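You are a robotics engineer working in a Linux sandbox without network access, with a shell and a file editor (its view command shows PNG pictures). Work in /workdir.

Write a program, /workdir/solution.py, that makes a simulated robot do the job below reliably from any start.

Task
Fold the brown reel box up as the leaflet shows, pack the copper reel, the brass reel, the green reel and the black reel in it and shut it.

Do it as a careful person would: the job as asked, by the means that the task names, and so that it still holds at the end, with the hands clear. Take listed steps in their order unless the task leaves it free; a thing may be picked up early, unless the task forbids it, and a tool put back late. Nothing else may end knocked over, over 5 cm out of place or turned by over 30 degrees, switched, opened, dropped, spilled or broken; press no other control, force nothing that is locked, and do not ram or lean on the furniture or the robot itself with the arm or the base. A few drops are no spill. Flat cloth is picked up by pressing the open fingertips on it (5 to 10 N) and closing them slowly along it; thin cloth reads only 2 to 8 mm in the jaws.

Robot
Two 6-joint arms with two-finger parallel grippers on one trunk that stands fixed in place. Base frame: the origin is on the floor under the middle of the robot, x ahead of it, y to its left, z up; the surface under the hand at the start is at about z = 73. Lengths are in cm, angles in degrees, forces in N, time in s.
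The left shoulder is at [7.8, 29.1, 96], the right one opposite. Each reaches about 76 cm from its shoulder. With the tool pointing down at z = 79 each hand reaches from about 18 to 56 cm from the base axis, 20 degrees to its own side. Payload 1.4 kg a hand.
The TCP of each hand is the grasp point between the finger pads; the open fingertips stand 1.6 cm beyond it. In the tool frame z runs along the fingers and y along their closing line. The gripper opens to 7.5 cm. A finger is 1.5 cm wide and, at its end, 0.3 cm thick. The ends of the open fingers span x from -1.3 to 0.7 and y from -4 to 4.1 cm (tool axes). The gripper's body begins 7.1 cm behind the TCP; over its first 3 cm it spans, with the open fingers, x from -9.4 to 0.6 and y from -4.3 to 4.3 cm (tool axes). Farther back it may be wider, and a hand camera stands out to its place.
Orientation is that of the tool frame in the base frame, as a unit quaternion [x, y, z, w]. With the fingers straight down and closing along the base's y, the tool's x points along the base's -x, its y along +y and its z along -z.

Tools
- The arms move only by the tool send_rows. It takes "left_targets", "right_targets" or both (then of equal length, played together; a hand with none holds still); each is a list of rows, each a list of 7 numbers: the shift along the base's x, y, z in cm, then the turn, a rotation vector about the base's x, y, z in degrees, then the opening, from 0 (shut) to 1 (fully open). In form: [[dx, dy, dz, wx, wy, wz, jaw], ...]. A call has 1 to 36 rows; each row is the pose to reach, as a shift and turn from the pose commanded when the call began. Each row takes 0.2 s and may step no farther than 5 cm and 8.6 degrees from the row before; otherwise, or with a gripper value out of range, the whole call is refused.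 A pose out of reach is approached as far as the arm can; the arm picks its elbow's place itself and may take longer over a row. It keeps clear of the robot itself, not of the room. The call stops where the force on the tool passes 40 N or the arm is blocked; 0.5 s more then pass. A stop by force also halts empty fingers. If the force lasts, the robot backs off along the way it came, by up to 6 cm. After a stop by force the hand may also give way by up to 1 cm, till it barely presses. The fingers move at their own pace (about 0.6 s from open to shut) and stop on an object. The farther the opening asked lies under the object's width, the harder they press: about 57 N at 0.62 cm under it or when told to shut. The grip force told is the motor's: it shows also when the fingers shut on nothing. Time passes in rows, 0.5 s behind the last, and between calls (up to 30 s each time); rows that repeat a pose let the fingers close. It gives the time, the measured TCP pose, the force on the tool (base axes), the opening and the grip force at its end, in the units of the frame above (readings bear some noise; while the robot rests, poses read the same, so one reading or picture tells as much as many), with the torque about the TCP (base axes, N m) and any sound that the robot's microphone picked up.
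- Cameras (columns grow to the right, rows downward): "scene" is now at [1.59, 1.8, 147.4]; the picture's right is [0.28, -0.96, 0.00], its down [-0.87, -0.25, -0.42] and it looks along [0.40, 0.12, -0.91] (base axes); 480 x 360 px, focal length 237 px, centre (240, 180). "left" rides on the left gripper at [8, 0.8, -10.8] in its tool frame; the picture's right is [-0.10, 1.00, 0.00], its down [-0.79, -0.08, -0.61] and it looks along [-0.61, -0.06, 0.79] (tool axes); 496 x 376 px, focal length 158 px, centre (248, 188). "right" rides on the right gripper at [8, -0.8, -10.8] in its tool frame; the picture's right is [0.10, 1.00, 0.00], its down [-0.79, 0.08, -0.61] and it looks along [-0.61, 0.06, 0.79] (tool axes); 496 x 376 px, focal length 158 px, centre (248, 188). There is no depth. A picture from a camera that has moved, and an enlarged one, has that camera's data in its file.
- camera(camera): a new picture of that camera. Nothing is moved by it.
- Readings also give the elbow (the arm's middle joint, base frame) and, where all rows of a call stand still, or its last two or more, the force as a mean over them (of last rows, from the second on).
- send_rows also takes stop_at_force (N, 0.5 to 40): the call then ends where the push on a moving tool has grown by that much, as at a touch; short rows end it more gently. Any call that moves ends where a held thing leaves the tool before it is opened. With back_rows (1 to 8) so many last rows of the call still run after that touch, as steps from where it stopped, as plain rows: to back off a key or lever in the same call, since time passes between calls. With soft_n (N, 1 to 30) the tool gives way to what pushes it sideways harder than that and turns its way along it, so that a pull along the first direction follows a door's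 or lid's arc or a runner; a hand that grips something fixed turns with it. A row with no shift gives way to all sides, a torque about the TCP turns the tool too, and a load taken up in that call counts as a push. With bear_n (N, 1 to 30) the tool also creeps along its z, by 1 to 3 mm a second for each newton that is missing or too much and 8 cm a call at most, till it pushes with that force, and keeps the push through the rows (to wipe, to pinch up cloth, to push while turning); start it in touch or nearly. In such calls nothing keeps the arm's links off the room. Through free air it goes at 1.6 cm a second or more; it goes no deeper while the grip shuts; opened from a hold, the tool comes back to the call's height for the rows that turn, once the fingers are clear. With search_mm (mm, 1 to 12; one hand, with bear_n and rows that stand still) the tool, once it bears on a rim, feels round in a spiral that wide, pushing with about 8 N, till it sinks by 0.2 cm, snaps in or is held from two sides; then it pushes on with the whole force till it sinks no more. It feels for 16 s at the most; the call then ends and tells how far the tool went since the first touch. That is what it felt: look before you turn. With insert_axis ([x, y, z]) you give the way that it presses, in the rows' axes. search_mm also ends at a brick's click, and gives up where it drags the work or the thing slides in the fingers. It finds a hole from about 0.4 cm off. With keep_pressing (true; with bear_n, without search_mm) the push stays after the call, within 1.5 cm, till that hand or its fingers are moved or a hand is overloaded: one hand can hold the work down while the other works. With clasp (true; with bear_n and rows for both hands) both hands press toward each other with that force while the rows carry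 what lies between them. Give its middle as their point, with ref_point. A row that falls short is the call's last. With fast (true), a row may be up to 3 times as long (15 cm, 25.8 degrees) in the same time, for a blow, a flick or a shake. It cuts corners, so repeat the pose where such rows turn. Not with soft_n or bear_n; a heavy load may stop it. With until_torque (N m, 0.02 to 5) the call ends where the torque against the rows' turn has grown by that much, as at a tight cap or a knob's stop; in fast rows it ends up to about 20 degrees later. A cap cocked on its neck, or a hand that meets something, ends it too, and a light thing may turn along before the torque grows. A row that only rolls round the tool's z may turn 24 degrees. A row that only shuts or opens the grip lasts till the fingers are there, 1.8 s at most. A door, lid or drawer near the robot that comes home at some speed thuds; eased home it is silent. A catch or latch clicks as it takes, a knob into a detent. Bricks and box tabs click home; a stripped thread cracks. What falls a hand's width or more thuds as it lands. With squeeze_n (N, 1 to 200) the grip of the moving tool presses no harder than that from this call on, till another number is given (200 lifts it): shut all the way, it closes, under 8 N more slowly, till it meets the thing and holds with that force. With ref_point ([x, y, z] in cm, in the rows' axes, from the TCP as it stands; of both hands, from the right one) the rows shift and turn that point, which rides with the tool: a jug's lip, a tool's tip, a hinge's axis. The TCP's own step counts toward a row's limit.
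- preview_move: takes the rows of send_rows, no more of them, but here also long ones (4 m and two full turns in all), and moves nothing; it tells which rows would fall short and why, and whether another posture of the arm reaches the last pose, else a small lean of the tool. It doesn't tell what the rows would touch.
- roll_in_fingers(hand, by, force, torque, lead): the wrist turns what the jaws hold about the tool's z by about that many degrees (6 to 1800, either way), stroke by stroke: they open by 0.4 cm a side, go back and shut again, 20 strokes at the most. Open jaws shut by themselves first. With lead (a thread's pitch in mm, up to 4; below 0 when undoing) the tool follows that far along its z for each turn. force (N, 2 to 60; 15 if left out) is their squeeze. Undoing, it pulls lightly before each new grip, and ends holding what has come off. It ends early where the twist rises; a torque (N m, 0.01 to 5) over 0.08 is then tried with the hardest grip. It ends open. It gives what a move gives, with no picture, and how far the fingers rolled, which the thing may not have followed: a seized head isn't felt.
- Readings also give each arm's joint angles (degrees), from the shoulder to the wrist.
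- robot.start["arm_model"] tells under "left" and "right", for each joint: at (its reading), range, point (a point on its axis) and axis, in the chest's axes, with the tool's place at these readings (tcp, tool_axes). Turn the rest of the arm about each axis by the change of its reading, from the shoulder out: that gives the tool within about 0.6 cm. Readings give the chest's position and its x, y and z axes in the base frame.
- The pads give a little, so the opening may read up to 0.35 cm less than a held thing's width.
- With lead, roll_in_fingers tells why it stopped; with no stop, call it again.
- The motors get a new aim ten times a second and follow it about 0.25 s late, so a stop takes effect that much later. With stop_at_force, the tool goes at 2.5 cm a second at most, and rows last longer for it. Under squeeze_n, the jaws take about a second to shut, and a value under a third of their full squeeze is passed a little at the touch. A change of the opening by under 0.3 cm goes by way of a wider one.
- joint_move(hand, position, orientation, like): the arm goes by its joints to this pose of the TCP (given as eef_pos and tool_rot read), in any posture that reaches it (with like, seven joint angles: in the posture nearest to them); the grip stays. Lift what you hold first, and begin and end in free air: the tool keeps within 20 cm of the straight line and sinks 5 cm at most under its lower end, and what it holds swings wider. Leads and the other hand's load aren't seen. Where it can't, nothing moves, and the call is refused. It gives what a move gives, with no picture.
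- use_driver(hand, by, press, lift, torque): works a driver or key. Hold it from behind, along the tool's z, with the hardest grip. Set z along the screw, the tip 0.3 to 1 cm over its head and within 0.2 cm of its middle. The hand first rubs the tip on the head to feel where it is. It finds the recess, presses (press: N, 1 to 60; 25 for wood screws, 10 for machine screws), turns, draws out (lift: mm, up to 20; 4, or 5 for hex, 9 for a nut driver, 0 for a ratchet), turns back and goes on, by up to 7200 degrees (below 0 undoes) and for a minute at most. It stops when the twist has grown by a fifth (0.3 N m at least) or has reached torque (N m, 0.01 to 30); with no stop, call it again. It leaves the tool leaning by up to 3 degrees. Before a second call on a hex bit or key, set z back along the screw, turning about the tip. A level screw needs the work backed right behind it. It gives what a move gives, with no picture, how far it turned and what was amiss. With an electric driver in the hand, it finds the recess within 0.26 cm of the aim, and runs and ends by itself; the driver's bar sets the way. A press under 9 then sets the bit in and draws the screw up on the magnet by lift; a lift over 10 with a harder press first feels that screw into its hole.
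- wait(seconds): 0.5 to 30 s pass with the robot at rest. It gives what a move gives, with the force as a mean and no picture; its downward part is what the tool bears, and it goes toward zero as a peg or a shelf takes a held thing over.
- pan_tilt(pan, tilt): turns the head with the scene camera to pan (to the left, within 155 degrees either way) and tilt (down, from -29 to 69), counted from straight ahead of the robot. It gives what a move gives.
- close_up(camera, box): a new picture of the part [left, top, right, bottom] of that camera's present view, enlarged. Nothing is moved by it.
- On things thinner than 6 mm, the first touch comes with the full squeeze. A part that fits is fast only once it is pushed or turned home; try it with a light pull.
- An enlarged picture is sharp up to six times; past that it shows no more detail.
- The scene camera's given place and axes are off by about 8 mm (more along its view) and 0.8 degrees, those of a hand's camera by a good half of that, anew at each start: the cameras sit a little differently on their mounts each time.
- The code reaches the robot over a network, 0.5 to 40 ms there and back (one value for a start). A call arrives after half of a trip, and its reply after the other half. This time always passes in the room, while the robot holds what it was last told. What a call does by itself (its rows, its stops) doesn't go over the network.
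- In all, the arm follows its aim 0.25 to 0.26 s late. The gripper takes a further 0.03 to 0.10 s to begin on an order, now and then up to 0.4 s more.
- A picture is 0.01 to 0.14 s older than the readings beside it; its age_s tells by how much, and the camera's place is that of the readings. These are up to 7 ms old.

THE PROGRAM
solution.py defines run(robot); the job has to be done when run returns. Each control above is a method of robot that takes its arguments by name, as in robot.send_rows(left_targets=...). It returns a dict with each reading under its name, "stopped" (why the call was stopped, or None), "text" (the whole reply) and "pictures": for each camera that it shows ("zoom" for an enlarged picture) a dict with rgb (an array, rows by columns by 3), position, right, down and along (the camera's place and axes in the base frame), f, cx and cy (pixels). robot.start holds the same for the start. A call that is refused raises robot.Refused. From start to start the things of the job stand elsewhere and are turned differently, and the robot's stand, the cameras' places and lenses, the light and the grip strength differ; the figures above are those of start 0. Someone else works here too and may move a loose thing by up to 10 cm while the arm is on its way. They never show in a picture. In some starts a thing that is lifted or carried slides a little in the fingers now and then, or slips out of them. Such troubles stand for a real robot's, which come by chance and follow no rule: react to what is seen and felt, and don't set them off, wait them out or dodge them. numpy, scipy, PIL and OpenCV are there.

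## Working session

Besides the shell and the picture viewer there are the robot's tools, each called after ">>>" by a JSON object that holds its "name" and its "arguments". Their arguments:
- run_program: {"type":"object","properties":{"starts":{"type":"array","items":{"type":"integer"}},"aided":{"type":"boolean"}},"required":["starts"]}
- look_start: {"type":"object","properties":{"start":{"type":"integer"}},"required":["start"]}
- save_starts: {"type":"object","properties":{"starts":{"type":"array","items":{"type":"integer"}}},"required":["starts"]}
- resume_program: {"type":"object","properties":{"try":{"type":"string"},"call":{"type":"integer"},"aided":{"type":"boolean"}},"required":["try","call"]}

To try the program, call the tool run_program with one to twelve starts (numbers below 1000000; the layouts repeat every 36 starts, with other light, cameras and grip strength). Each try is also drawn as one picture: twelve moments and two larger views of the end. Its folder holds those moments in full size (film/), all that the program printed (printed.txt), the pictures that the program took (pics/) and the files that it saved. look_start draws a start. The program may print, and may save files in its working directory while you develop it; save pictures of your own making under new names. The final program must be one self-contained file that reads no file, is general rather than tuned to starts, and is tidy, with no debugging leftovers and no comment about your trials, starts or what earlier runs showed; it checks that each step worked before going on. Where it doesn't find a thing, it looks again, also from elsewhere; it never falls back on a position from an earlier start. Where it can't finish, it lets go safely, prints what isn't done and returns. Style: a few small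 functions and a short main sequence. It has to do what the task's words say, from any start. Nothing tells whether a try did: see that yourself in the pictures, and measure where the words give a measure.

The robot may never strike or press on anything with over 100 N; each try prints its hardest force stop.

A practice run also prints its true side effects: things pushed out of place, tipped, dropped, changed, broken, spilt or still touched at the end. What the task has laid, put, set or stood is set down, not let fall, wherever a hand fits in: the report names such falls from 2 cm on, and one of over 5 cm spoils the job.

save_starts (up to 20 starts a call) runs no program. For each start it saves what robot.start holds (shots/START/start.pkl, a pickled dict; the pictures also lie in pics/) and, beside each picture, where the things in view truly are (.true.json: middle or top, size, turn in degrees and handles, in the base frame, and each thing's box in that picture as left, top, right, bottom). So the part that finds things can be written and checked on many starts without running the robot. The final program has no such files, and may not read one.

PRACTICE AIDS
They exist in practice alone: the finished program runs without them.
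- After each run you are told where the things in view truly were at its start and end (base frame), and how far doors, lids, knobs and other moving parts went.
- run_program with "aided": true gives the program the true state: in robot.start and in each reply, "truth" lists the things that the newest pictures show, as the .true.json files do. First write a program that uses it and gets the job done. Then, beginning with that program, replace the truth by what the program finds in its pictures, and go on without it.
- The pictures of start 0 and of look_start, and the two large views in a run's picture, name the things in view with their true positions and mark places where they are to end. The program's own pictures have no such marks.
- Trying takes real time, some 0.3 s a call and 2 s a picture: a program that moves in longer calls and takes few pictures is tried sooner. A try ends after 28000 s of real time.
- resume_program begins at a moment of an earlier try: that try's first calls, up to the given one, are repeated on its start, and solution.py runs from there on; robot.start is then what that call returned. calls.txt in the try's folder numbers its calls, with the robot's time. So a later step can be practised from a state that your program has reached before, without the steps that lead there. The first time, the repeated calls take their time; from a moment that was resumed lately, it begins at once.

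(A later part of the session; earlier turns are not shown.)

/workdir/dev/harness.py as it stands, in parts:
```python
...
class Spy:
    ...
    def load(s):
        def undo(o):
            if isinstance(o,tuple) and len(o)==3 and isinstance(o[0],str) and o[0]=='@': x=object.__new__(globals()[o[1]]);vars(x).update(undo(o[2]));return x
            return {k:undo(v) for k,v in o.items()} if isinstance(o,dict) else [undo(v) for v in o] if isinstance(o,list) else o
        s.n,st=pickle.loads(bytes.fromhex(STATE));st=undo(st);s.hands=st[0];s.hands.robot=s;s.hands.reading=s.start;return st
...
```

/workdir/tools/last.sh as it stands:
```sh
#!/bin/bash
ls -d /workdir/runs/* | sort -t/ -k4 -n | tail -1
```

```bash
cd /workdir && cat sim.py mc.py loc/m3.py loc/one.py loc/m1.py
```

```text
"""Own stand-in model of robot + blank, for designing strokes."""
import mujoco,numpy as np,cv2,pickle,re
from scipy.spatial import ConvexHull
from scipy.spatial.transform import Rotation as Rot
src=open('/workdir/exp/lib1.py').read();G={'np':np,'Rot':Rot}
exec(src[src.index('SH='):src.index('KP=')],G);Kin,MODEL,SH=G['Kin'],G['MODEL'],G['SH']
def rect(a,b,v,w=None): w=w or v;return [(a,-v),(a,v),(b,w),(b,-w)]
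mir=lambda P,su=1,sv=1:[(u*su,v*sv) for u,v in P]
EAR=[(6.32,9.5),(6.32,14),(10.3,14),(12.25,12.97),(12.25,9.5)]
WING=[(12.45,8.7),(12.65,9.6),(13.15,10.3),(13.95,11.05),(15.5,12.1),(17.3,12.97),(21.8,12.97),(23.5,8.7)]
PAN={'B':(None,(0,0),None,rect(-6.67,6.64,9.15),0),'FW':('B',(-6.67,0),(0,1),rect(-6.67,-11.78,9.2),18.3),'WT':('FW',(-11.78,0),(0,1),rect(-11.78,-12.45,8.8),17.6),'IW':('WT',(-12.45,0),(0,1),rect(-12.45,-17.3,8.8,8.5),17.6),
 'BW':('B',(6.64,0),(0,-1),rect(6.64,11.76,9.15),18.3),'LID':('BW',(11.76,0),(0,-1),rect(11.76,24.05,8.7),17.4),'FL':('LID',(24.05,0),(0,-1),rect(24.05,28.45,8.2,7),16.4)}
for s,c in((1,'L'),(-1,'R')):
    PAN[c+'S']=('B',(0,9.15*s),(s,0),mir([(-6.32,9.15),(6.32,9.15),(6.32,14.25),(-6.32,14.25)],1,s),12.6)
    PAN[c+'F']=(c+'S',(-6.32,11.7*s),(0,1),mir(EAR,-1,s),4.5);PAN[c+'B']=(c+'S',(6.32,11.7*s),(0,-1),mir(EAR,1,s),4.5)
    PAN[c+'W']=('LID',(18,8.7*s),(s,0),mir(WING,1,s),11)
f=lambda v:' '.join(f'{x:.5f}' for x in np.ravel(v));m_=lambda v:f(np.array(v,float)/100)
KP=np.array([80,80,80,10,10,10.]);REELS=['copper','green','brass','black']
def build(rng,mu_card,var):
    meshes=[]
    def mesh(n,V,extra): meshes.append(f'<mesh name="{n}" vertex="{m_(V)}"/>');return f'<geom name="{n}" type="mesh" mesh="{n}" {extra}/>'
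    def panel(n):
        par,c,ax,P,L=PAN[n];c0=PAN[par][1] if par else (0,0)
        j=f'<joint name="{n}" axis="{ax[0]} {ax[1]} 0" armature="1e-4" damping="{4e-4*L}" frictionloss="{3e-4*L}"/>' if par else '<freejoint name="B"/>'
        return f'<body name="{n}" gravcomp=".9" pos="{m_([c[0]-c0[0],c[1]-c0[1],0])}">{j}'+mesh(n,[(u-c[0],v-c[1],z) for u,v in P for z in(-.145,.145)],f'density="1500" friction="{mu_card}"')+''.join(panel(k) for k in PAN if PAN[k][0]==n)+'</body>'
    def arm(h):
        K=Kin(MODEL[h]);x='';last=np.zeros(3);a=h[0];lag=.8*np.radians([.45,1,.7,.5,.9,.5])*np.exp(rng.normal(0,.25*var,6));T=lambda V:np.array(V,float)@K.R.T+K.p-K.pt[5]
        col=f'contype="{2 if a=="l" else 4}" conaffinity="{5 if a=="l" else 3}"';hard=col+' friction=".7"';q=f(Rot.from_matrix(K.R).as_quat()[[3,0,1,2]])
        for i in range(6):
            x+=f'<body name="{a}{i}" gravcomp="1" pos="{m_(K.pt[i]-last)}"><inertial pos="0 0 0" mass="{[.3,1,1,.6,.4,.6][i]}" diaginertia=".001 .001 .001"/><joint name="{a}{i}" axis="{f(K.ax[i])}" armature="{[.05,.05,.05,.005,.005,.005][i]}" damping="{[6,6,6,.8,.8,.8][i]}" frictionloss="{KP[i]*lag[i]}"/>';last=K.pt[i]
            if i in(1,2): x+=f'<geom name="{a}_link{i}" type="capsule" size=".033" fromto="0 0 0 {m_(K.pt[i+1]-last)}" {hard}/>'
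            if i==3: x+=f'<geom name="{a}_m5" type="cylinder" size=".032" fromto="{m_(K.pt[4]-last-K.ax[4])} {m_(K.pt[4]-last+4.5*K.ax[4])}" {hard}/>'
        x+=f'<geom name="{a}_body" type="box" size=".05 .044 .01" pos="{m_(T([-4.4,0,-8]))}" quat="{q}" {hard}/><geom name="{a}_motor" type="cylinder" size=".031" fromto="{m_(T([[-4.4,0,-9],[-4.4,0,-20]]))}" {hard}/>'
        x+=f'<geom name="{a}_cam" type="sphere" size=".016" pos="{m_(T([8.5,.8 if a=="l" else -.8,-11.3]))}" {hard}/><geom name="{a}_stalk" type="capsule" size=".004" fromto="{m_(T([[8,0,-11],[-2,0,-11]]))}" {hard}/>'
        for s,n in((1,'p'),(-1,'n')):
            sec=lambda z,x0,t,t0=None:[(.6,0,z),(.6,s*t,z),(x0,0,z),(x0,s*(t0 or t),z)]
            x+=f'<body name="{a}{n}" gravcomp="1"><inertial pos="0 0 0" mass=".05" diaginertia="1e-4 1e-4 1e-4"/><joint name="{a}{n}" type="slide" axis="{f(K.R[:,1]*s)}" range="0 .0375" armature=".5" damping="60" solreflimit=".004 1"/>'
            x+=''.join(f'<geom name="{a}_tip{n}.{i}" type="sphere" size=".0015" pos="{m_(T([u,s*.09,z]))}" contype="8" conaffinity="1" friction="1" priority="1" solref=".004 1" solimp=".99 .999 .001"/>' for i,(u,z) in enumerate([(.4,1.05),(-1,1.05),(.4,.1),(-1.5,.1)]))
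            x+=mesh(f'{a}_tip{n}',T(sec(1.6,-.9,.25)+sec(-1,-3.6,.8)),col+' friction=".7"')+mesh(f'{a}_fin{n}',T(sec(-1,-3.6,.8)+sec(-5.5,-8.6,2.8,1.5)+sec(-7,-9.4,2.8,1.5)),col+' friction="1"')+'</body>'
        return x+'</body>'*6
    body=panel('B')+arm('left')+arm('right')+''.join(f'<body name="{n}"><freejoint name="{n}"/><geom name="{n}" type="cylinder" size=".024 .01" mass=".05" friction=".5"/></body>' for n in REELS)
    return mujoco.MjModel.from_xml_string(f'''<mujoco><compiler angle="radian"/><option timestep=".002" integrator="implicitfast" cone="elliptic" impratio="20" iterations="60"><flag multiccd="enable"/></option>
<default><geom solref=".006 1" solimp=".97 .995 .001"/></default><asset>{''.join(meshes)}</asset><worldbody><geom name="table" type="plane" size="1 1 .1" pos="0 0 .73" friction=".5"/><geom name="plate" type="box" size=".15 .45 .04" pos=".005 0 .83" conaffinity="0"/>{body}</worldbody>
<equality><joint joint1="lp" joint2="ln" solref=".004 1"/><joint joint1="rp" joint2="rn" solref=".004 1"/></equality><actuator>{''.join(f'<position joint="{a}{i}" kp="{KP[i]}"/>' for a in 'lr' for i in range(6))}{''.join(f'<position joint="{a}p" kp="36000" forcerange="-114 114"/>' for a in 'lr')}</actuator></mujoco>''')
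class Sim:
    class Refused(Exception): pass
    def __init__(s,box=(36,0,0),seed=0,var=0,rest={},mu_card=.45,reels=None):
        rng=s.rng=np.random.default_rng(seed);m=s.m=build(rng,mu_card,var);d=s.d=mujoco.MjData(m);s.d2=mujoco.MjData(m);s.K={h:Kin(MODEL[h]) for h in MODEL}
        s.names=[k for k in PAN if k!='B'];s.ja=np.array([m.joint(k).qposadr[0] for k in s.names]);s.ji=np.array([m.joint(k).id for k in s.names])
        s.My=np.array([PAN[k][4] for k in s.names])*.011*np.exp(rng.normal(0,.16*var))*np.exp(rng.normal(0,.06*var,14));s.soft=rng.uniform(0,.3)*var;s.rest=np.array([rest.get(k,0.) for k in s.names],float);s.top=s.rest.copy();s.locked=False
        d.joint('B').qpos=[box[0]/100,box[1]/100,.73146,np.cos(np.radians(box[2])/2),0,0,np.sin(np.radians(box[2])/2)];d.qpos[s.ja]=np.radians(s.rest)
        if rest.get('IW',0)>80:
            s.locked=True
            for k in('LS','RS','LF','RF'): d.joint(k).qpos=np.pi/2
        for n,p in zip(REELS,reels or [(30,-45),(45,-45),(30,45),(45,45)]): d.joint(n).qpos=[p[0]/100,p[1]/100,.743,1,0,0,0]
        s.qa={h:m.joint(h[0]+'0').qposadr[0]+np.arange(6) for h in MODEL};s.off={h:np.radians(rng.normal(0,var,6)*[.15,.15,.2,.3,.35,.5]) for h in MODEL};s.q={};s.jaw={h:1. for h in MODEL}
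        for h,y in(('left',30),('right',-30)):
            K=s.K[h];s.q[h]=K.ik(np.array([30,y,90.]),np.diag([-1.,1,-1]),K.at);d.qpos[s.qa[h]]=s.q[h]-K.at+s.off[h];d.joint(h[0]+'p').qpos=d.joint(h[0]+'n').qpos=.0375
        s.gn=[m.geom(i).name.split('.')[0] for i in range(m.ngeom)];s.touch={};s.film=[];s.gap=(99,);s.peak=0;s.step(.3);s.start=dict(s.read(),arm_model=MODEL,**{'chest position':[0,0,96]})
    def meas(s,h): return s.d.qpos[s.qa[h]]+s.K[h].at-s.off[h]
    def wrench(s,h): q=s.meas(h);return -np.linalg.lstsq(s.K[h].fk(q)[2].T,KP*(s.q[h]-q),rcond=1e-3)[0]
    def step(s,T,to={},jaw={}):
        m,d=s.m,s.d;n=max(1,round(T/.02));q0=dict(s.q);j0=dict(s.jaw);w=np.zeros(6)
        for i in range(1,n+1):
            for k,h in enumerate(MODEL):
                if h in to: s.q[h]=q0[h]+(to[h]-q0[h])*i/n
                if h in jaw: s.jaw[h]=jaw[h]
                d.ctrl[6*k:6*k+6]=s.q[h]-s.K[h].at+s.off[h];d.ctrl[12+k]+=np.clip(s.jaw[h]*.0375-.003*(s.jaw[h]==0)-d.ctrl[12+k],-.00125,.00125) if d.time else .0375
            th=np.degrees(d.qpos[s.ja]);s.rest=np.maximum(s.rest,np.minimum(.57*th-7,th-12));s.rest+=np.maximum(0,np.minimum(.667*th-8,th-12)-s.rest)*.02/5;s.top=np.maximum(s.top,s.rest)
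            s.rest=np.minimum(s.rest,s.top+.65*(th-s.top+10))
            k=s.My*(1+s.soft*(.5-np.clip(s.top/50,0,1)))/np.radians(12+.65*s.top);r=s.rest.copy()
            tab=d.body('B').xmat.reshape(3,3).T@(d.body('IW').xpos+d.body('IW').xmat.reshape(3,3)@[-.0515,0,0]-d.body('B').xpos)*100
            if tab[0]<-5.7 and abs(tab[2])<.3 and th[0]>80 and not s.locked: s.locked=True;s.touch['CLICK']=1
            if s.locked: k[:3]=20;r[:3]=90
            m.jnt_stiffness[s.ji]=k;m.qpos_spring[s.ja]=np.radians(r);mujoco.mj_step(m,d,10)
            if i%3==0:
                now={}
                for c,(a,b) in enumerate(d.contact.geom):
                    a,b=sorted((s.gn[a],s.gn[b]))
                    if 'table' in(a,b) and '_' not in a+b: continue
                    mujoco.mj_contactForce(m,d,c,w);now[a+':'+b]=now.get(a+':'+b,0)+w[0]
                for a,v in now.items(): s.touch[a]=max(s.touch.get(a,0),v)
    def angles(s): return dict(zip(s.names,np.degrees(s.d.qpos[s.ja])))
    def read(s,stopped=None,text=''):
        d=s.d;r={'stopped':stopped,'text':stopped or text or 'time_s','time_s':d.time,'pictures':{}}
        for k,h in enumerate(MODEL):
            q=s.meas(h);p,R,_=s.K[h].fk(q);w=s.wrench(h)
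            r.update({h+'_eef_pos':p,h+'_tool_rot':Rot.from_matrix(R).as_quat(),h+'_force':w[:3],h+'_torque':w[3:],h+'_gripper_width':d.joint(h[0]+'p').qpos[0]*200,h+'_finger_force':max(0,-d.actuator_force[12+k]/2),h+'_joint angles':np.insert(np.degrees(q),2,0)})
        A=s.angles();r['truth']=[{'name':'brown reel box','centre':d.body('B').xpos*100,'yaw':np.degrees(np.arctan2(-d.body('B').xmat[1],d.body('B').xmat[4]))-90,'tilt':round(np.degrees(np.arccos(min(1,d.body('B').xmat[8]))))}]+[{'name':'brown reel box '+n,'now':A[k],'pivot':d.body(k).xpos*100} for n,k in SH.items()]+[{'name':n+' reel','centre':list(d.body(n).xpos*100)} for n in REELS]
        return r
    def guard(s):
        s.d2.qpos[:]=s.d.qpos
        for h in MODEL: s.d2.qpos[s.qa[h]]=s.q[h]-s.K[h].at
        mujoco.mj_kinematics(s.m,s.d2);L,R=[[i for i,n in enumerate(s.gn) if n.startswith(a)] for a in('l_','r_')];X=s.d2.geom_xpos;rb=s.m.geom_rbound
        s.gap=min([s.gap]+[(100*mujoco.mj_geomDistance(s.m,s.d2,a,b,.05,None) or 9,s.gn[a],s.gn[b]) for a,b in [(a,b) for a in L for b in R if np.linalg.norm(X[a]-X[b])<rb[a]+rb[b]+.03]+[(a,1) for a in L+R if X[a][0]-rb[a]<.19 and X[a][2]-rb[a]<.9]])
    def send_rows(s,left_targets=None,right_targets=None,squeeze_n=None,**kw):
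        W={h:t for h,t in(('left',left_targets),('right',right_targets)) if t};c={h:s.K[h].fk(s.q[h])[:2] for h in W};stopped=None
        for k,h in enumerate(MODEL):
            if h in W and squeeze_n: s.m.actuator_forcerange[12+k,0]=-2*min(57,squeeze_n)
        for rows in zip(*W.values()):
            s.step(.2,{h:np.clip(s.K[h].ik(c[h][0]+r[:3],Rot.from_rotvec(r[3:6],degrees=True).as_matrix()@c[h][1],s.q[h]),*s.K[h].lim.T) for h,r in zip(W,rows)},{h:r[6] for h,r in zip(W,rows)});s.guard()
            F=max(np.linalg.norm(np.linalg.lstsq(s.K[h].fk(s.meas(h))[2].T,s.d.qfrc_constraint[s.qa[h]-1],rcond=1e-3)[0][:3]) for h in W);s.peak=max(s.peak,F)
            if F>45:
                stopped='stopped: the force passed its limit'
                for h in W: s.q[h]=s.meas(h)
                break
        s.step(.4);return s.read(stopped)
    def joint_move(s,hand,position,orientation,like=None):
        s.step(.3,{hand:s.K[hand].ik(np.array(position),Rot.from_quat(orientation).as_matrix(),s.q[hand])});return s.read()
    def wait(s,seconds): s.step(seconds);return s.read()
    def pan_tilt(s,**k): return s.read()
    def camera(s,camera): return dict(s.read(),pictures={camera:None})
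    def note(s,tag):
        s.film.append((tag,s.d.qpos.copy()));t=' '.join(f'{k}={v:.0f}' for k,v in s.touch.items() if v>1.5 and not(s.locked and re.search('FW|WT|IW',k) and re.search('[LR]F|r_tip',k)) or k=='CLICK')+(f' GAP{s.gap[0]:.1f},{s.gap[1]},{s.gap[2]}' if s.gap[0]<2 else '');s.touch={};s.gap=(99,);return t
    def draw(s,qpos,az,el,W=400,span=36,at=(2,0,5)):
        m,d=s.m,s.d2;d.qpos[:]=qpos;mujoco.mj_kinematics(m,d);H=W*3//4;im=np.full((H,W,3),235,'u1');Z=np.full((H,W),-1e9)
        e=Rot.from_euler('ZY',[az,-el],degrees=True).as_matrix();V=np.array([e[:,1],-e[:,2],e[:,0]]);c=np.r_[d.body('B').xpos[:2]*100,73]+at;a=np.arange(12)*np.pi/6;ring=np.c_[np.cos(a),np.sin(a),0*a]
        for i,n in enumerate(s.gn):
            t,z=m.geom_type[i],m.geom_size[i]
            if t==0 or n=='plate' or "link" in n or (t==2 and z[0]<.002): continue
            if t==7: k=m.geom_dataid[i];P=m.mesh_vert[m.mesh_vertadr[k]:][:m.mesh_vertnum[k]]
            elif t==6: P=np.array([(x,y,w) for x in(-1,1) for y in(-1,1) for w in(-1,1)])*z
            else: P=np.r_[ring*z[0]+[0,0,z[1] or z[0]],ring*z[0]-[0,0,z[1] or z[0]]]
            Q=((P@d.geom_xmat[i].reshape(3,3).T+d.geom_xpos[i])*100-c)@V.T*W/span+[W/2,H/2,0];hl=ConvexHull(Q)
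            col=np.array((200,120,90) if n[:2]=='l_' else (110,110,110) if n[:2]=='r_' else (60,200,60) if n in REELS else (90,140,250) if n in('LF','RF','LB','RB','LW','RW') else (80,220,230) if n in('IW','FL') else (130,190,225))
            for tri,eq in zip(hl.simplices,hl.equations):
                if eq[2]<.02: continue
                mk=np.zeros((H,W),'u1');cv2.fillConvexPoly(mk,np.round(Q[tri,:2]*8).astype('i4'),1,8,3);y,x=np.nonzero(mk);z=np.minimum(-(eq[0]*x+eq[1]*y+eq[3])/eq[2],Q[tri,2].max());k=z>Z[y,x]
                Z[y[k],x[k]]=z[k];im[y[k],x[k]]=col*(.6+.4*eq[:3]@[.35,-.65,.67])
        im[(abs(cv2.Laplacian(np.maximum(Z,-500),-1))>3)]//=2;return im
    def sheet(s,pat='',views=((-150,30),),cols=4,W=400,**k):
        ims=[]
        for tag,q in s.film:
            if re.search(pat,tag):
                for v in views: ims.append(s.draw(q,*v,W=W,**k));cv2.putText(ims[-1],tag,(3,14),0,.5,(0,0,200),1)
        while len(ims)%cols: ims.append(ims[0]*0)
        cv2.imwrite('/workdir/pics/m.png',np.vstack([np.hstack(ims[i:i+cols]) for i in range(0,len(ims),cols)]))
def program(quiet=False,edit=()):
    """the solution's sources, wired to the stand-in"""
    import glob
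    t=''.join(open(f).read() for f in sorted(glob.glob('/workdir/src/*.py')))
    for a,b in edit: assert a in t,a;t=t.replace(a,b)
    g={'LOCAL':1,'QUIET':quiet};exec(compile(t+open('/workdir/dev/harness.py').read(),'sol','exec'),g);g['SAG']*=0;g['Hands'].anchor=lambda *a:None
    def wire(S): spy=g['Spy'](S);spy.hands=g['Hands'](spy);return spy,spy.hands
    g['wire']=wire;return g
"""Monte-Carlo over the stand-in: trial(g,seed) -> short string; variants = source edits"""
import sys,os;os.environ['OMP_NUM_THREADS']=os.environ['OPENBLAS_NUM_THREADS']='1';sys.path.insert(0,'/workdir')
from sim import *
import multiprocessing as mp
def noisy(g,spy,S,sd=.15):
    b=spy.box();return g['Frame'](b.origin+np.r_[S.rng.normal(0,sd,2),0],b.axes@g['turn'](z=S.rng.normal(0,.5)))
def place(seed,x=33): r=np.random.default_rng(seed+999);return (x+r.normal(0,.3),r.uniform(-3,4),r.normal(0,2))
def _one(a):
    trial,edit,seed=a;g=program(True,edit);bad=[];g['log']=lambda *t:bad.append(' '.join(map(str,t)))
    try: r=trial(g,seed)
    except g['GiveUp'] as e: r='giveup '+str(e)[:20]
    t=' '.join(bad);gap=min([(9,'')]+[(float(a),b) for a,b in re.findall(r'GAP(-?[\d.]+),(\S+)',t)])
    return r+('!stop' if 'stopped' in t else '')+('!ik' if '!!ik' in t else '')+('!cam' if re.search('_(cam|stalk|body|motor|m5)[:=]',t) else '')+(f'!{gap[1]}{gap[0]:.1f}' if gap[0]<1.1 else '')
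def mc(trial,variants=((),),n=10):
    with mp.Pool(2) as p:
        for v in variants: print([b for a,b in v],' '.join(p.map(_one,[(trial,v,s) for s in range(n)])),flush=True)
import sys;sys.path.insert(0,'/workdir');from mc import *
TRAY=dict(LS=83,RS=83,LF=78,RF=77,LB=88,RB=88,FW=90,WT=90,IW=90)
def shut(g,seed):
    r=np.random.default_rng(seed);p=place(seed,33)
    S=Sim(p,seed,1,dict(TRAY,BW=43+r.normal(0,2),LID=11+r.normal(0,2),FL=r.uniform(50,60),LW=r.uniform(92,98),RW=r.uniform(92,98)));spy,H=g['wire'](S)
    g['turn_box'](H,noisy(g,spy,S),g['Frame']([36,-2,73],g['turn'](z=98)));p=(0,0,98);b=noisy(g,spy,S);g['lower_lid'](H,b);a=spy.ang('LID');y=g['heading'](spy.box())-p[2]
    g['tuck_flap'](H,b);c=spy.ang('LID'),spy.ang('FL');H.move(1,H.eased(1),H.eased(1,back=10));H.wait(5);return '%.0f>%.0f,%.0f>%.0f(%.0f)'%(a,*c,spy.ang('LID'),S.rest[S.names.index('FL')])
if __name__=='__main__': mc(shut,eval(sys.argv[1]) if len(sys.argv)>1 else [()])
# usage: one.py module trial seed [split] [regex]
import sys,re;sys.path[:0]=['/workdir','/workdir/loc'];from mc import *
m=__import__(sys.argv[1]);g=program();w=g['wire'];keep=[]
def wire(S): spy,H=w(S);spy.split=int((sys.argv+[0])[4]);keep.append(S);return spy,H
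g['wire']=wire;pat=(sys.argv+['',''])[5];g['log']=lambda *t:re.search(pat,t[0]) and print(' '.join(t)[:230].replace('IW:r_tipn=57','').replace('FW:r_tipp=57',''))
print(getattr(m,sys.argv[2])(g,int(sys.argv[3])))
if len(sys.argv)>6: keep[0].sheet(pat,**eval('dict(%s)'%sys.argv[6]))
import sys;sys.path.insert(0,'/workdir');from mc import *
TRAY=dict(LS=83,RS=83,LF=78,RF=77,LB=88,RB=88,FW=90,WT=90,IW=90)
def flap(g,seed):
    S=Sim(place(seed,31),seed,1,dict(TRAY,BW=47,LID=8));spy,H=g['wire'](S);g['hold_front'](H,noisy(g,spy,S),-1);H.move(1,g['behind_lid'](spy.box(),1,52,16,pace=4))
    g['fold_flap'](H,noisy(g,spy,S),dict(back=47+S.rng.normal(0,2),lid=8));return '%.0f'%spy.ang('FL')
def wing(g,seed):
    S=Sim(place(seed,31),seed,1,dict(TRAY,BW=20,LID=7,FL=52));spy,H=g['wire'](S);g['hold_front'](H,noisy(g,spy,S),-1);H.move(1,spy.box().key([20,6,11],g['tool'](-90,-10,42)))
    g['fold_wing'](H,noisy(g,spy,S),1,dict(back=20+S.rng.normal(0,2),lid=7));return '%.0f'%spy.ang('LW')
if __name__=='__main__':
  for t in(flap,wing): mc(t,eval(sys.argv[1]) if len(sys.argv)>1 else [()])
```

```bash
cd /workdir && cat dev/harness.py dev/e1.py dev/e2.py dev/e3.py dev/lid.py tools/mk2.py tools/ed.py tools/mont.py; ls runs | tail -20
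```

```text
# ======== development harness (not part of the final program)
import sys,pickle,re,os
np.set_printoptions(precision=2,suppress=True,linewidth=200)
SH={'right side':'RS','left side':'LS','right front ear':'RF','left front ear':'LF','right back ear':'RB','left back ear':'LB','front wall':'FW','wall top':'WT','inner wall':'IW','back wall':'BW','lid':'LID','lid flap':'FL','right lid wing':'RW','left lid wing':'LW'}
LOG=None if 'LOCAL' in globals() else open('log.txt','w')
def log(*a):
    if not globals().get('QUIET'): print(*a,file=LOG,flush=True)
class Spy:
    def __init__(s,robot):
        s.robot=robot;s.start=robot.start;s.Refused=robot.Refused;s.T={};s.seen={};s.n=0;s.split=0;s.strict=0;s.hands=None;s.last=None;s.take(s.start)
    def take(s,r):
        for t in r.get('truth',[]): s.T[t['name']]=t
    def ang(s,k): return s.T['brown reel box '+{v:n for n,v in SH.items()}[k]]['now']
    def box(s):
        b=s.T['brown reel box'];return Frame([*b['centre'][:2],TABLE],turn(z=b['yaw']+90))
    def __getattr__(s,name):
        def call(**kw):
            f=sys._getframe(1)
            while f.f_code.co_name in('move','move_both','wait','<dictcomp>','<listcomp>'): f=f.f_back
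            tag=f.f_code.co_name;T=[k for k in kw if k.endswith('_targets')]
            if not(s.split and name=='send_rows'): return s.one(name,kw,tag,True)
            n=len(kw[T[0]])
            for a in range(0,n,s.split):
                part={k:[[*np.subtract(r[:3],b[:3]).tolist(),*rotvec(turn(*r[3:6])@turn(*b[3:6]).T).tolist(),r[6]] for b in[kw[k][a-1] if a else [0]*6] for r in kw[k][a:a+s.split]] for k in T}
                r=s.one(name,{**kw,**part},f'{tag}.{a+s.split}',a+s.split>=n)
                if r['stopped']: break
            return r
        return call
    def one(s,name,kw,tag,end):
        try: r=getattr(s.robot,name)(**kw)
        except s.Refused as e: log('   REFUSED',name,tag,e);raise
        s.n+=1;s.take(r)
        if name not in('send_rows','wait'): return r
        t=f"#{s.n} {tag}{'(w)'*(name=='wait')} t={r['time_s']:.0f}"
        if 'brown reel box' in s.T:
            b=s.T['brown reel box'];now=np.r_[b['centre'],b['yaw']+90,b['tilt']]-[0,0,73.1,0,0]
            if s.last is None or (abs(now-s.last)>[.25,.25,.25,1.5,1.5]).any(): s.last=now;t+=' box(%.1f,%.1f,%.1f;%.0f/%.0f)'%tuple(now)
        for k,v in SH.items():
            a=s.T.get('brown reel box '+k,{}).get('now',0)
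            if abs(a-s.seen.get(v,0))>1.4: s.seen[v]=a;t+=f' {v}={a:.0f}'
        for h,n in HANDS.items():
            if n+'_targets' in kw and s.hands:
                A=s.hands.arms[h];w=r[n+'_gripper_width'];e=A.true_pose(A.joints(r)).point([-.15,A.key[FINGER]*w/2,1.6])-A.key[TIP]
                t+=f" |{n[0]}"+(' e%.1f,%.1f,%.1f'%tuple(e) if end and abs(e).max()>.35 else '')+f" F{np.linalg.norm(r[n+'_force']):.0f} w{w:.2f}"+(f"/{r[n+'_finger_force']:.0f}" if 1<r[n+'_finger_force'] and w>.1 else '')
        t+=''.join(' >>'+l.replace('approached as far as the arm can','').replace('(the readings are from after the stop); the commanded pose is now the measured one','')[:150] for l in r['text'].split('\n') if not l.startswith(('left_','right_','chest','head','time_s','stops so far','left joints allow','right joints allow')))
        if BAD: t+=' !!'+BAD[-1];BAD.clear()
        log(t.replace('-0.0','0').replace('0.','.').replace('-.','-.') if 0 else t,s.robot.note(f'{s.n} {tag}') if 'LOCAL' in globals() else '')
        if s.strict and r['stopped']: raise GiveUp('stop')
        return r
    def stage(s,name,*state):
        h=s.hands;h.robot=None;rd=h.reading;h.reading=None
        dump=lambda o:('@',type(o).__name__,dump(vars(o))) if type(o).__name__ in CLASSES else {k:dump(v) for k,v in o.items()} if isinstance(o,dict) else [dump(v) for v in o] if isinstance(o,list) else o
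        if 'LOCAL' not in globals():
            with open('data.pkl','ab') as f: pickle.dump(dict(name=name,n=s.n,state=pickle.dumps((s.n,dump([h,*state]))).hex()),f)
        h.robot=s;h.reading=rd;log(f'== {name} (call {s.n})',' '.join(f'{k}={s.ang(k):.0f}' for k in s.seen))
    def load(s):
        def undo(o):
            if isinstance(o,tuple) and len(o)==3 and isinstance(o[0],str) and o[0]=='@': x=object.__new__(globals()[o[1]]);vars(x).update(undo(o[2]));return x
            return {k:undo(v) for k,v in o.items()} if isinstance(o,dict) else [undo(v) for v in o] if isinstance(o,list) else o
        s.n,st=pickle.loads(bytes.fromhex(STATE));st=undo(st);s.hands=st[0];s.hands.robot=s;s.hands.reading=s.start;return st
CLASSES=('Hands','Arm','Frame','Eyes','Box')
BAD=[];_aim=Arm.aim
def aim(s,key):
    r=_aim(s,key);p=s.forward(s.q)[0];d=np.linalg.norm(p.point([-.15,key[FINGER]*key[GAP]/2,1.6])-key[TIP])
    if d>.3 or (s.q<s.limits[0]+.04).any() or (s.q>s.limits[1]-.04).any() or s.q[2]<.5: BAD.append(f'ik {s.name} {np.degrees(s.q).round().astype(int).tolist()} {d:.1f}')
    return r
Arm.aim=aim
OFFS0={-1:np.radians([.11,.07,-.79,.38,2.38,2.38]),1:np.radians([-.88,-.05,-.86,1.11,-.38,-1.])}
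def zoom(spy,P,w=45):
    p=spy.camera(camera='scene')['pictures']['scene'] if not hasattr(zoom,'p') else zoom.p;zoom.p=p
    d=P-p['position'];c=np.array([p['cx'],p['cy']])+p['f']*np.array([d@p['right'],d@p['down']])/(d@p['along']);w=w*p['f']/np.linalg.norm(d);h=w*.75
    return spy.close_up(camera='scene',box=[int(c[0]-w/2),int(c[1]-h/2),int(c[0]+w/2),int(c[1]+h/2)])['pictures']['zoom']
def run(robot):
    spy=Spy(robot);H=spy.hands=Hands(spy)
    for h in HANDS: H.arms[h].offsets=OFFS0[h]
    spy.pan_tilt(pan=0,tilt=65)
    slide_blank(H,spy.box(),Frame([33,2,TABLE]));zoom(spy,spy.box().point([4,0,0]),60);spy.stage('placed')
    for h in(1,-1):
        start_side(H,spy.box(),h);raise_side(H,spy.box(),h)
        for e in(-1,1): fold_ear(H,spy.box(),h,e)
        H.move_both({-h:[H.eased(-h),H.eased(-h,back=8)],h:[H.eased(h,rise=3),spy.box().key([0,h*16,10])]})
        zoom(spy,spy.box().point([0,0,0]));spy.stage('side%d'%h)
    spy.split=6
    roll_front(H,spy.box());zoom(spy,spy.box().point([0,0,0]));spy.stage('front');spy.split=0
    if spy.ang('IW')>80: lid(spy,H,lambda n:(zoom(spy,spy.box().point([8,0,3])),spy.stage(n)))
def run(robot):
  try:
    spy=Spy(robot);H,=spy.load();spy.strict=1;look=lambda n:(zoom(spy,spy.box().point([8,0,3]),58),spy.stage(n));spy.camera(camera='scene')
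    for i in range(3):
        b=spy.box();tip_tray(H,b)
        if spy.T['brown reel box']['tilt']>35: break
        H.move(1,H.eased(1));let_go(H,1,4,7)
    lift_front(H,b);spy.split=4;roll_front(H,b);spy.split=0;press_front(H,spy.box());look('front')
    if abs(spy.ang('IW')-90)<15: lid(spy,H,look)
  except GiveUp: zoom(spy,spy.box().point([8,0,3]),58)
def run(robot):
  try:
    spy=Spy(robot);H,=spy.load();spy.strict=1;look=lambda n:(zoom(spy,spy.box().point([2,0,3]),40),spy.stage(n));spy.camera(camera='scene')
    b=spy.box();lower_lid(H,b);spy.split=3;tuck_flap(H,b);spy.split=0;H.wait(4)
    H.move(1,H.eased(1),H.eased(1,back=14));look('shut');H.wait(5);H.wait(10)
  except GiveUp: zoom(spy,spy.box().point([8,0,3]),58)
def lid(spy,H,look=lambda n:None,first=0):
    F=lambda:dict(back=spy.ang('BW'),lid=spy.ang('LID'))
    if first<1:
        carry(H,spy.box(),-1,31);raise_back(H,spy.box(),1,13);look('raised');crease(H,spy.box(),1,'flap',F());look('flap')
    if first<2:
        crease(H,spy.box(),1,('wing',1),F());let_go(H,-1,3.5,7);H.move(-1,spy.box().key([8,-18,12]));look('lw');hold_front(H,spy.box(),1);crease(H,spy.box(),-1,('wing',-1),F());look('rw')
    if first<3:
        raise_back(H,spy.box(),-1,8.8);carry(H,spy.box(),1,35);let_go(H,1,3.5,7);look('up')
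    shut_lid(H,spy.box(),-1);look('shut')
# usage: mk2.py eN [run stage]  -> solution.py = src/* + harness + dev/eN.py (state of that stage embedded)
import sys,glob,pickle
def source(): return ''.join(open(f).read() for f in sorted(glob.glob('/workdir/src/*.py')))
def load(run):
    f=open(glob.glob(f'/workdir/runs/{run if "_" in run else "%03d_*"%int(run)}')[0]+'/data.pkl','rb');D=[]
    while True:
        try: D.append(pickle.load(f))
        except EOFError: return D
if __name__=='__main__':
    st=''
    if len(sys.argv)>2: d=[d for d in load(sys.argv[2]) if d['name']==sys.argv[3]][-1];st=d['state'];print('resume at call',d['n'])
    open('/workdir/solution.py','w').write(source()+(open('/workdir/dev/harness.py').read()+open('/workdir/dev/lid.py').read()+f'STATE={st!r}\n'+open(f'/workdir/dev/{sys.argv[1]}.py').read() if len(sys.argv)>1 else ''))
def ed(f,*pairs):
    f='/workdir/'+f;s=open(f).read()
    for a,b in zip(pairs[::2],pairs[1::2]):
        assert a in s,('missing',a);s=s.replace(a,b)
    open(f,'w').write(s)
def fn(f,name,text):
    """replace (or append) a top-level def/class"""
    import re
    f='/workdir/'+f;s=open(f).read();m=re.search(r'^(def|class) %s\b.*?(?=^\S|\Z)'%name,s,re.S|re.M);text=text.strip('\n')+'\n' if text else ''
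    s=s[:m.start()]+text+('\n\n' if m.end()<len(s) and text else '')+s[m.end():] if m else s.rstrip('\n')+'\n\n\n'+text
    open(f,'w').write(s)
import sys,glob,cv2,numpy as np,subprocess,os
# usage: mont.py [run|last] [pattern] [cols] [width] [slice]
a=sys.argv[1:]+[None]*5
run=subprocess.check_output('/workdir/tools/last.sh').decode().strip() if a[0] in(None,'last') else glob.glob(f'/workdir/runs/{int(a[0]):03d}_*')[0]
fs=[f for f in sorted(glob.glob(run+'/'+(a[1] or 'pics/*.png'))) if '/000_' not in f]
if a[4]: fs=eval('fs[%s]'%a[4]) if ':' in a[4] else [fs[int(i)] for i in a[4].split(',')]
cols=int(a[2] or 3);w=int(a[3] or 480);h=w*3//4
ims=[]
for f in fs:
    im=cv2.resize(cv2.imread(f),(w,h),interpolation=cv2.INTER_CUBIC if w>496 else cv2.INTER_AREA);cv2.putText(im,os.path.basename(f)[:-4],(3,14),0,.45,(0,255,255),1);ims.append(im)
while len(ims)%cols: ims.append(ims[0]*0)
cv2.imwrite('/workdir/pics/m.png',np.vstack([np.hstack(ims[i:i+cols]) for i in range(0,len(ims),cols)]))
026_start0
027_start0
028_start0
029_start0
030_start0
031_start0
032_start0
033_start0
034_start0
035_start0
036_start0
037_start0
038_start0
039_start0
040_start0
041_start0
042_start0
043_start0
044_start0
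045_start0
```

```bash
cd /workdir && ls pics | head -50; ls runs/042_start0 runs/042_start0/pics; cat runs/042_start0/log.txt | tail -30; cat runs/042_start0/printed.txt | tail -20
```

```text
blank.png
grip.png
leaf.png
m.png
ov0.png
ov1.png
ov2.png
rect.png
runs/042_start0:
calls.txt
data.pkl
film
film.png
log.txt
pics
printed.txt
solution.py

runs/042_start0/pics:
135_zoom.json
135_zoom.png
136_scene.json
136_scene.png
143_scene.json
143_scene.png
144_zoom.json
144_zoom.png
148_zoom.json
148_zoom.png
154_zoom.json
154_zoom.png
157_zoom.json
157_zoom.png
#104 run t=244 box(34.7,2.7,0.0;0/0) RS=89 LS=90 RB=89 LB=89 FW=90 WT=80 IW=99 BW=42 LID=10 FL=84 RW=93 LW=92 |r F3 w7.50 
#105 turn_box t=248 |l F1 w0.85/57 
#106 turn_box t=252 box(36.3,-1.5,0.3;97/1) |l e-0.1,0.4,0.0 F1 w0.85/57 
#107 let_go t=254 box(36.3,-1.5,0.0;98/0) BW=40 |l F6 w3.44 
== turned (call 110) RS=89 LS=90 RB=89 LB=89 FW=90 WT=80 IW=100 BW=40 LID=9 FL=84 RW=93 LW=92
#111 lower_lid t=257 |l F2 w0.01 
#112 lower_lid t=261 |l F1 w0.01 |r F1 w7.50 
#113 lower_lid t=265 box(36.1,-1.2,0.5;98/4) BW=90 LID=67 |l e-0.2,0.8,-0.9 F4 w0.01 
== low (call 114) RS=89 LS=90 RB=90 LB=90 FW=90 WT=80 IW=100 BW=90 LID=67 FL=84 RW=93 LW=92
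#115 tuck_flap.4 t=266 box(36.2,-1.9,0.0;98/0) LID=64 |r F2 w7.50 
#116 tuck_flap.8 t=268 FL=120 |r e0.1,0.1,0.4 F4 w7.50 
#117 tuck_flap.4 t=269 box(35.9,-1.1,0.0;98/0) LID=84 FL=95 |l F3 w0.01 |r F1 w7.50 
#118 tuck_flap.8 t=270 LID=93 FL=89 |l e-0.6,1.7,-0.9 F17 w0.01 |r e-0.4,-0.2,-0.3 F2 w7.50 
== down (call 119) RS=90 LS=90 RB=90 LB=90 FW=90 WT=80 IW=100 BW=90 LID=93 FL=89 RW=93 LW=92
#120 run(w) t=274 
#121 run t=276 box(36.3,-2.6,0.0;98/0) BW=52 LID=54 FL=86 |l F2 w0.01 
== shut (call 122) RS=90 LS=90 RB=90 LB=89 FW=90 WT=80 IW=100 BW=52 LID=54 FL=86 RW=93 LW=92
#123 run(w) t=281 
```

View /workdir/start0/pics/000_scene.png

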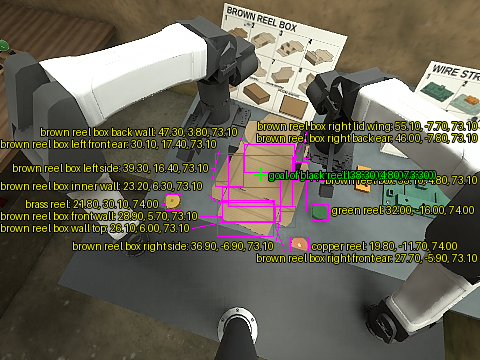

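View /workdir/pics/leaf.png

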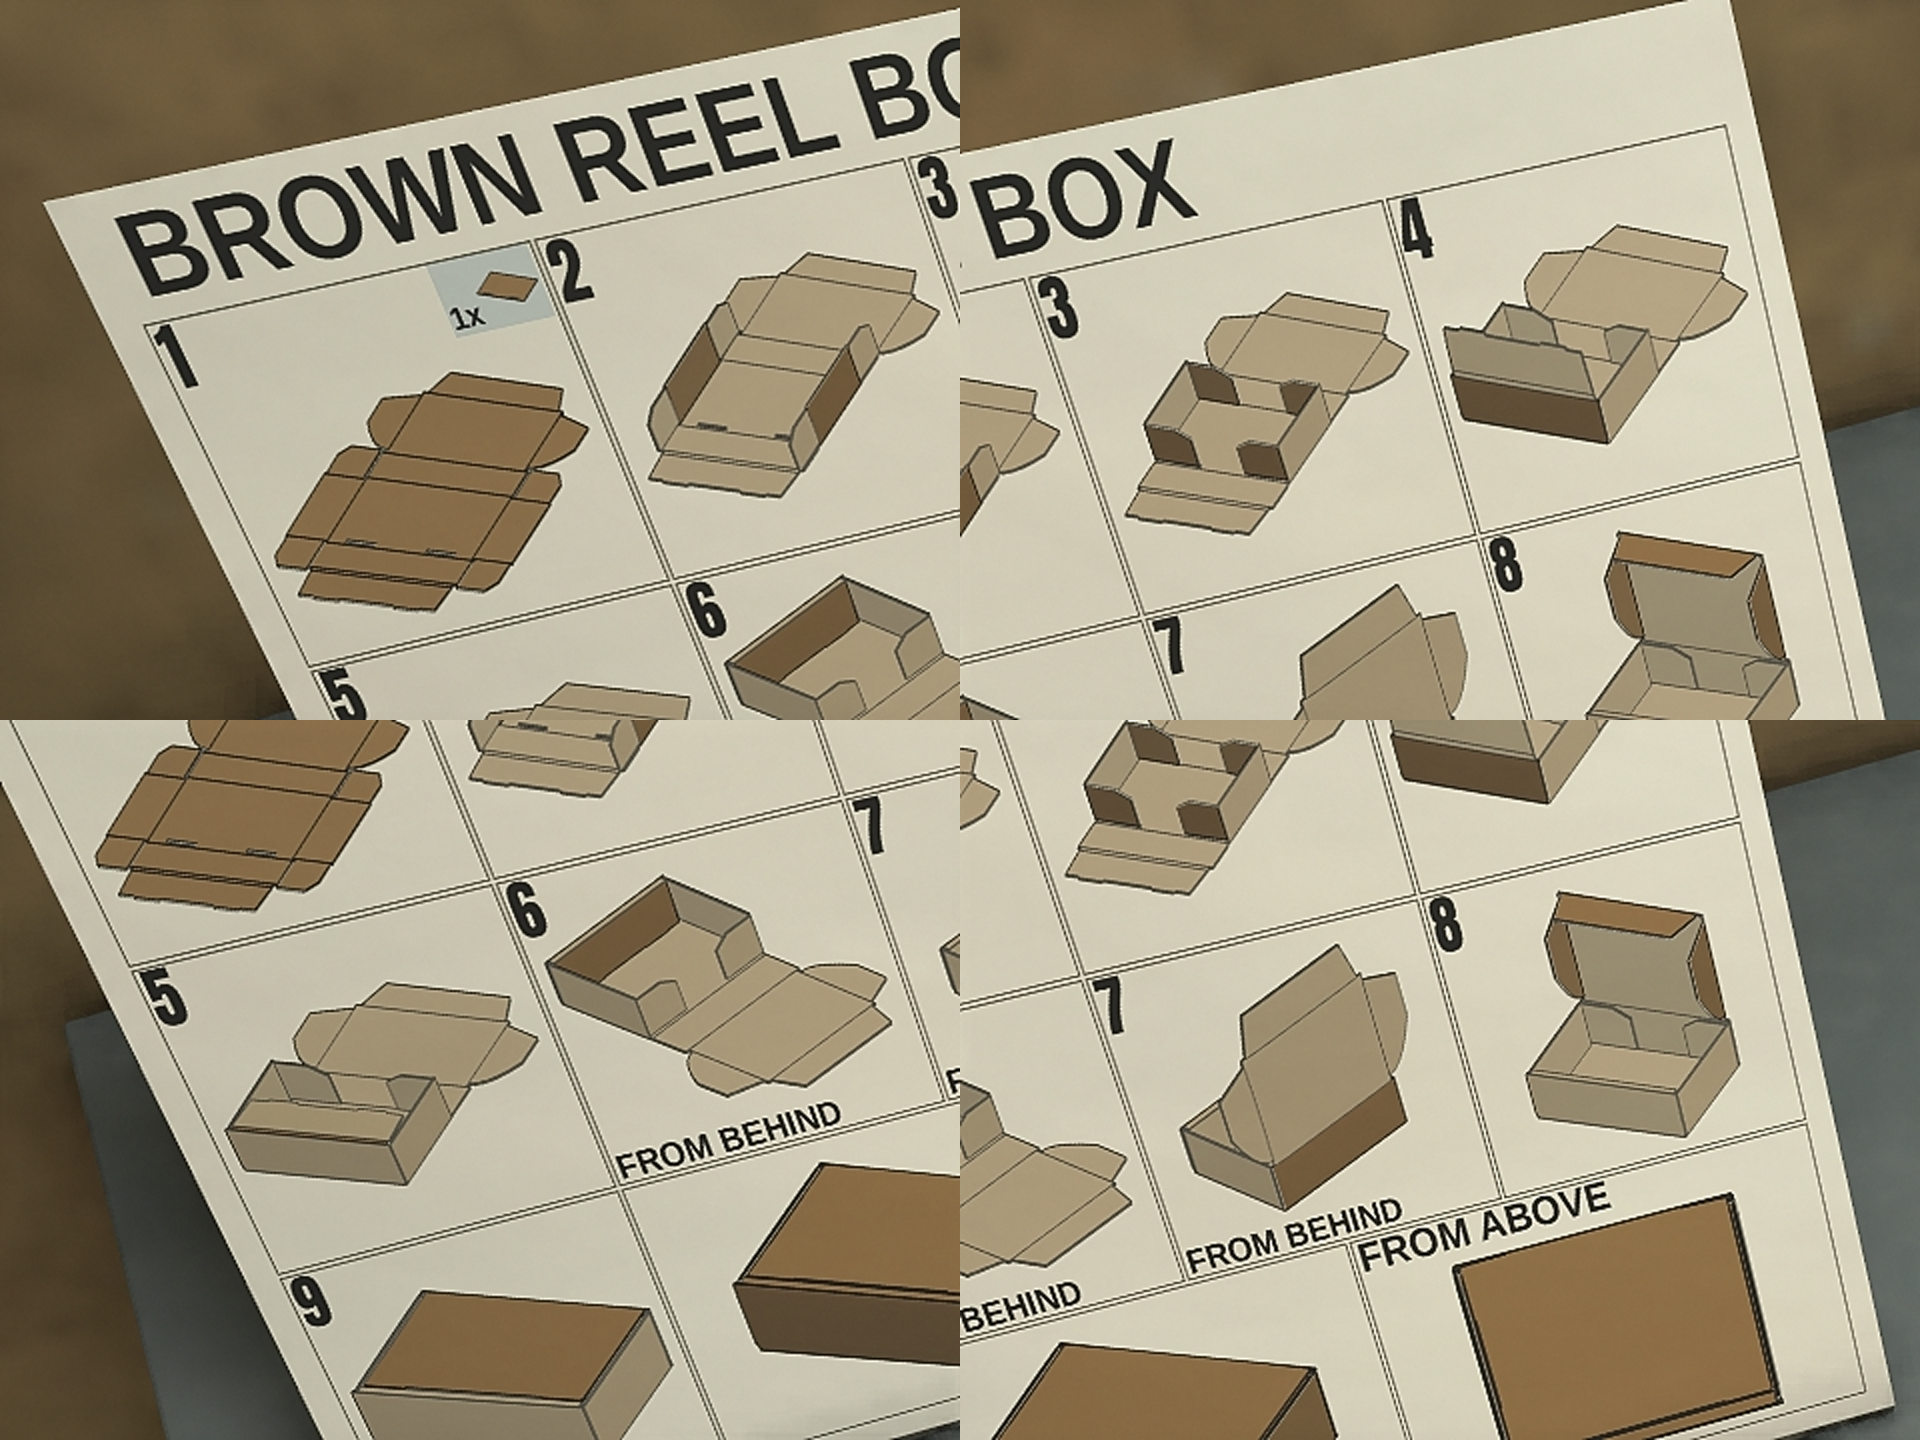

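```bash
cd /workdir && python3 -c "
import json,glob
f=sorted(glob.glob('shots/0/pics/*scene*.true.json'))[0]
d=json.load(open(f))
for t in (d if isinstance(d,list) else d.get('things',d)): print(json.dumps(t)[:420])
"; python3 tools/mont.py 42 'pics/*zoom*.png' 3 480
```

```text
{"name": "brown reel box", "centre": [38.1, 4.8, 73.1], "size": [18.3, 13.3, 0.3], "yaw": -96.0, "tilt": 0, "foot_top_z": [73.0, 73.3], "box": [228, 155, 292, 206]}
{"name": "copper reel", "centre": [19.8, -11.7, 74.0], "size": [4.8, 4.8, 2.0], "yaw": -4.0, "tilt": 0, "foot_top_z": [73.0, 75.0], "box": [290, 237, 308, 251]}
{"name": "brown reel box inside", "top": [38.3, 4.8, 73.3], "size": [15.6, 9.6], "yaw": -96.0}
{"name": "brass reel", "centre": [21.8, 30.1, 74.0], "size": [4.8, 4.8, 2.0], "yaw": -62.0, "tilt": 0, "foot_top_z": [73.0, 75.0], "box": [165, 194, 181, 210]}
{"name": "green reel", "centre": [32.0, -16.0, 74.0], "size": [4.8, 4.8, 2.0], "yaw": -86.0, "tilt": 0, "foot_top_z": [73.0, 75.0], "box": [311, 204, 328, 220]}
{"name": "black reel", "centre": [53.9, 26.8, 74.0], "size": [4.8, 4.8, 2.0], "yaw": -71.0, "tilt": 0, "foot_top_z": [73.0, 75.0]}
{"name": "brown reel box right side", "centre": [36.9, -6.9, 73.1], "moves": "turns", "axis": [-0.99, 0.1, 0.0], "pivot": [37.2, -4.3, 73.1], "now": 0.0, "shut_open": [90.0, 0.0], "box": [280, 174, 306, 211]}
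{"name": "brown reel box right front ear", "centre": [27.7, -5.9, 73.1], "handles": [[25.5, -5.2, 73.1]], "moves": "turns", "axis": [0.1, 0.99, 0.0], "pivot": [30.6, -6.3, 73.1], "now": -0.0, "shut_open": [90.0, 0.0], "box": [275, 206, 295, 227]}
{"name": "brown reel box right back ear", "centre": [46.0, -7.8, 73.1], "handles": [[48.3, -7.6, 73.1]], "moves": "turns", "axis": [-0.1, -0.99, 0.0], "pivot": [43.2, -7.6, 73.1], "now": 0.0, "shut_open": [90.0, 0.0], "box": [293, 162, 309, 178]}
{"name": "brown reel box front wall", "centre": [28.9, 5.7, 73.1], "moves": "turns", "axis": [0.1, 0.99, 0.0], "pivot": [31.5, 5.5, 73.1], "now": -0.0, "shut_open": [90.0, 0.0], "box": [222, 187, 280, 221]}
{"name": "brown reel box left front ear", "centre": [30.1, 17.4, 73.1], "handles": [[27.8, 16.6, 73.1]], "moves": "turns", "axis": [0.1, 0.99, 0.0], "pivot": [33.0, 17.1, 73.1], "now": -0.0, "shut_open": [90.0, 0.0], "box": [211, 181, 228, 201]}
{"name": "brown reel box wall top", "centre": [26.1, 6.0, 73.1], "moves": "turns", "axis": [0.1, 0.99, 0.0], "pivot": [26.4, 6.0, 73.1], "now": -0.0, "shut_open": [90.0, 0.0], "box": [222, 200, 274, 222]}
{"name": "brown reel box inner wall", "centre": [23.2, 6.3, 73.1], "handles": [[21.5, 6.5, 73.1]], "moves": "turns", "axis": [0.1, 0.99, 0.0], "pivot": [25.7, 6.1, 73.1], "now": -0.0, "shut_open": [90.0, 0.0], "box": [217, 202, 273, 236]}
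{"name": "brown reel box left side", "centre": [39.3, 16.4, 73.1], "moves": "turns", "axis": [0.99, -0.1, 0.0], "pivot": [39.1, 13.9, 73.1], "now": 0.0, "shut_open": [90.0, 0.0], "box": [215, 153, 243, 186]}
{"name": "brown reel box back wall", "centre": [47.3, 3.8, 73.1], "moves": "turns", "axis": [-0.1, -0.99, 0.0], "pivot": [44.7, 4.1, 73.1], "now": -0.0, "shut_open": [90.0, 0.0], "box": [244, 144, 294, 172]}
{"name": "brown reel box right lid wing", "centre": [55.1, -7.7, 73.1], "handles": [[56.2, -9.4, 73.1]], "moves": "turns", "axis": [-0.99, 0.1, 0.0], "pivot": [55.1, -5.7, 73.1], "now": 0.0, "shut_open": [90.0, 0.0], "box": [303, 145, 309, 158]}
```

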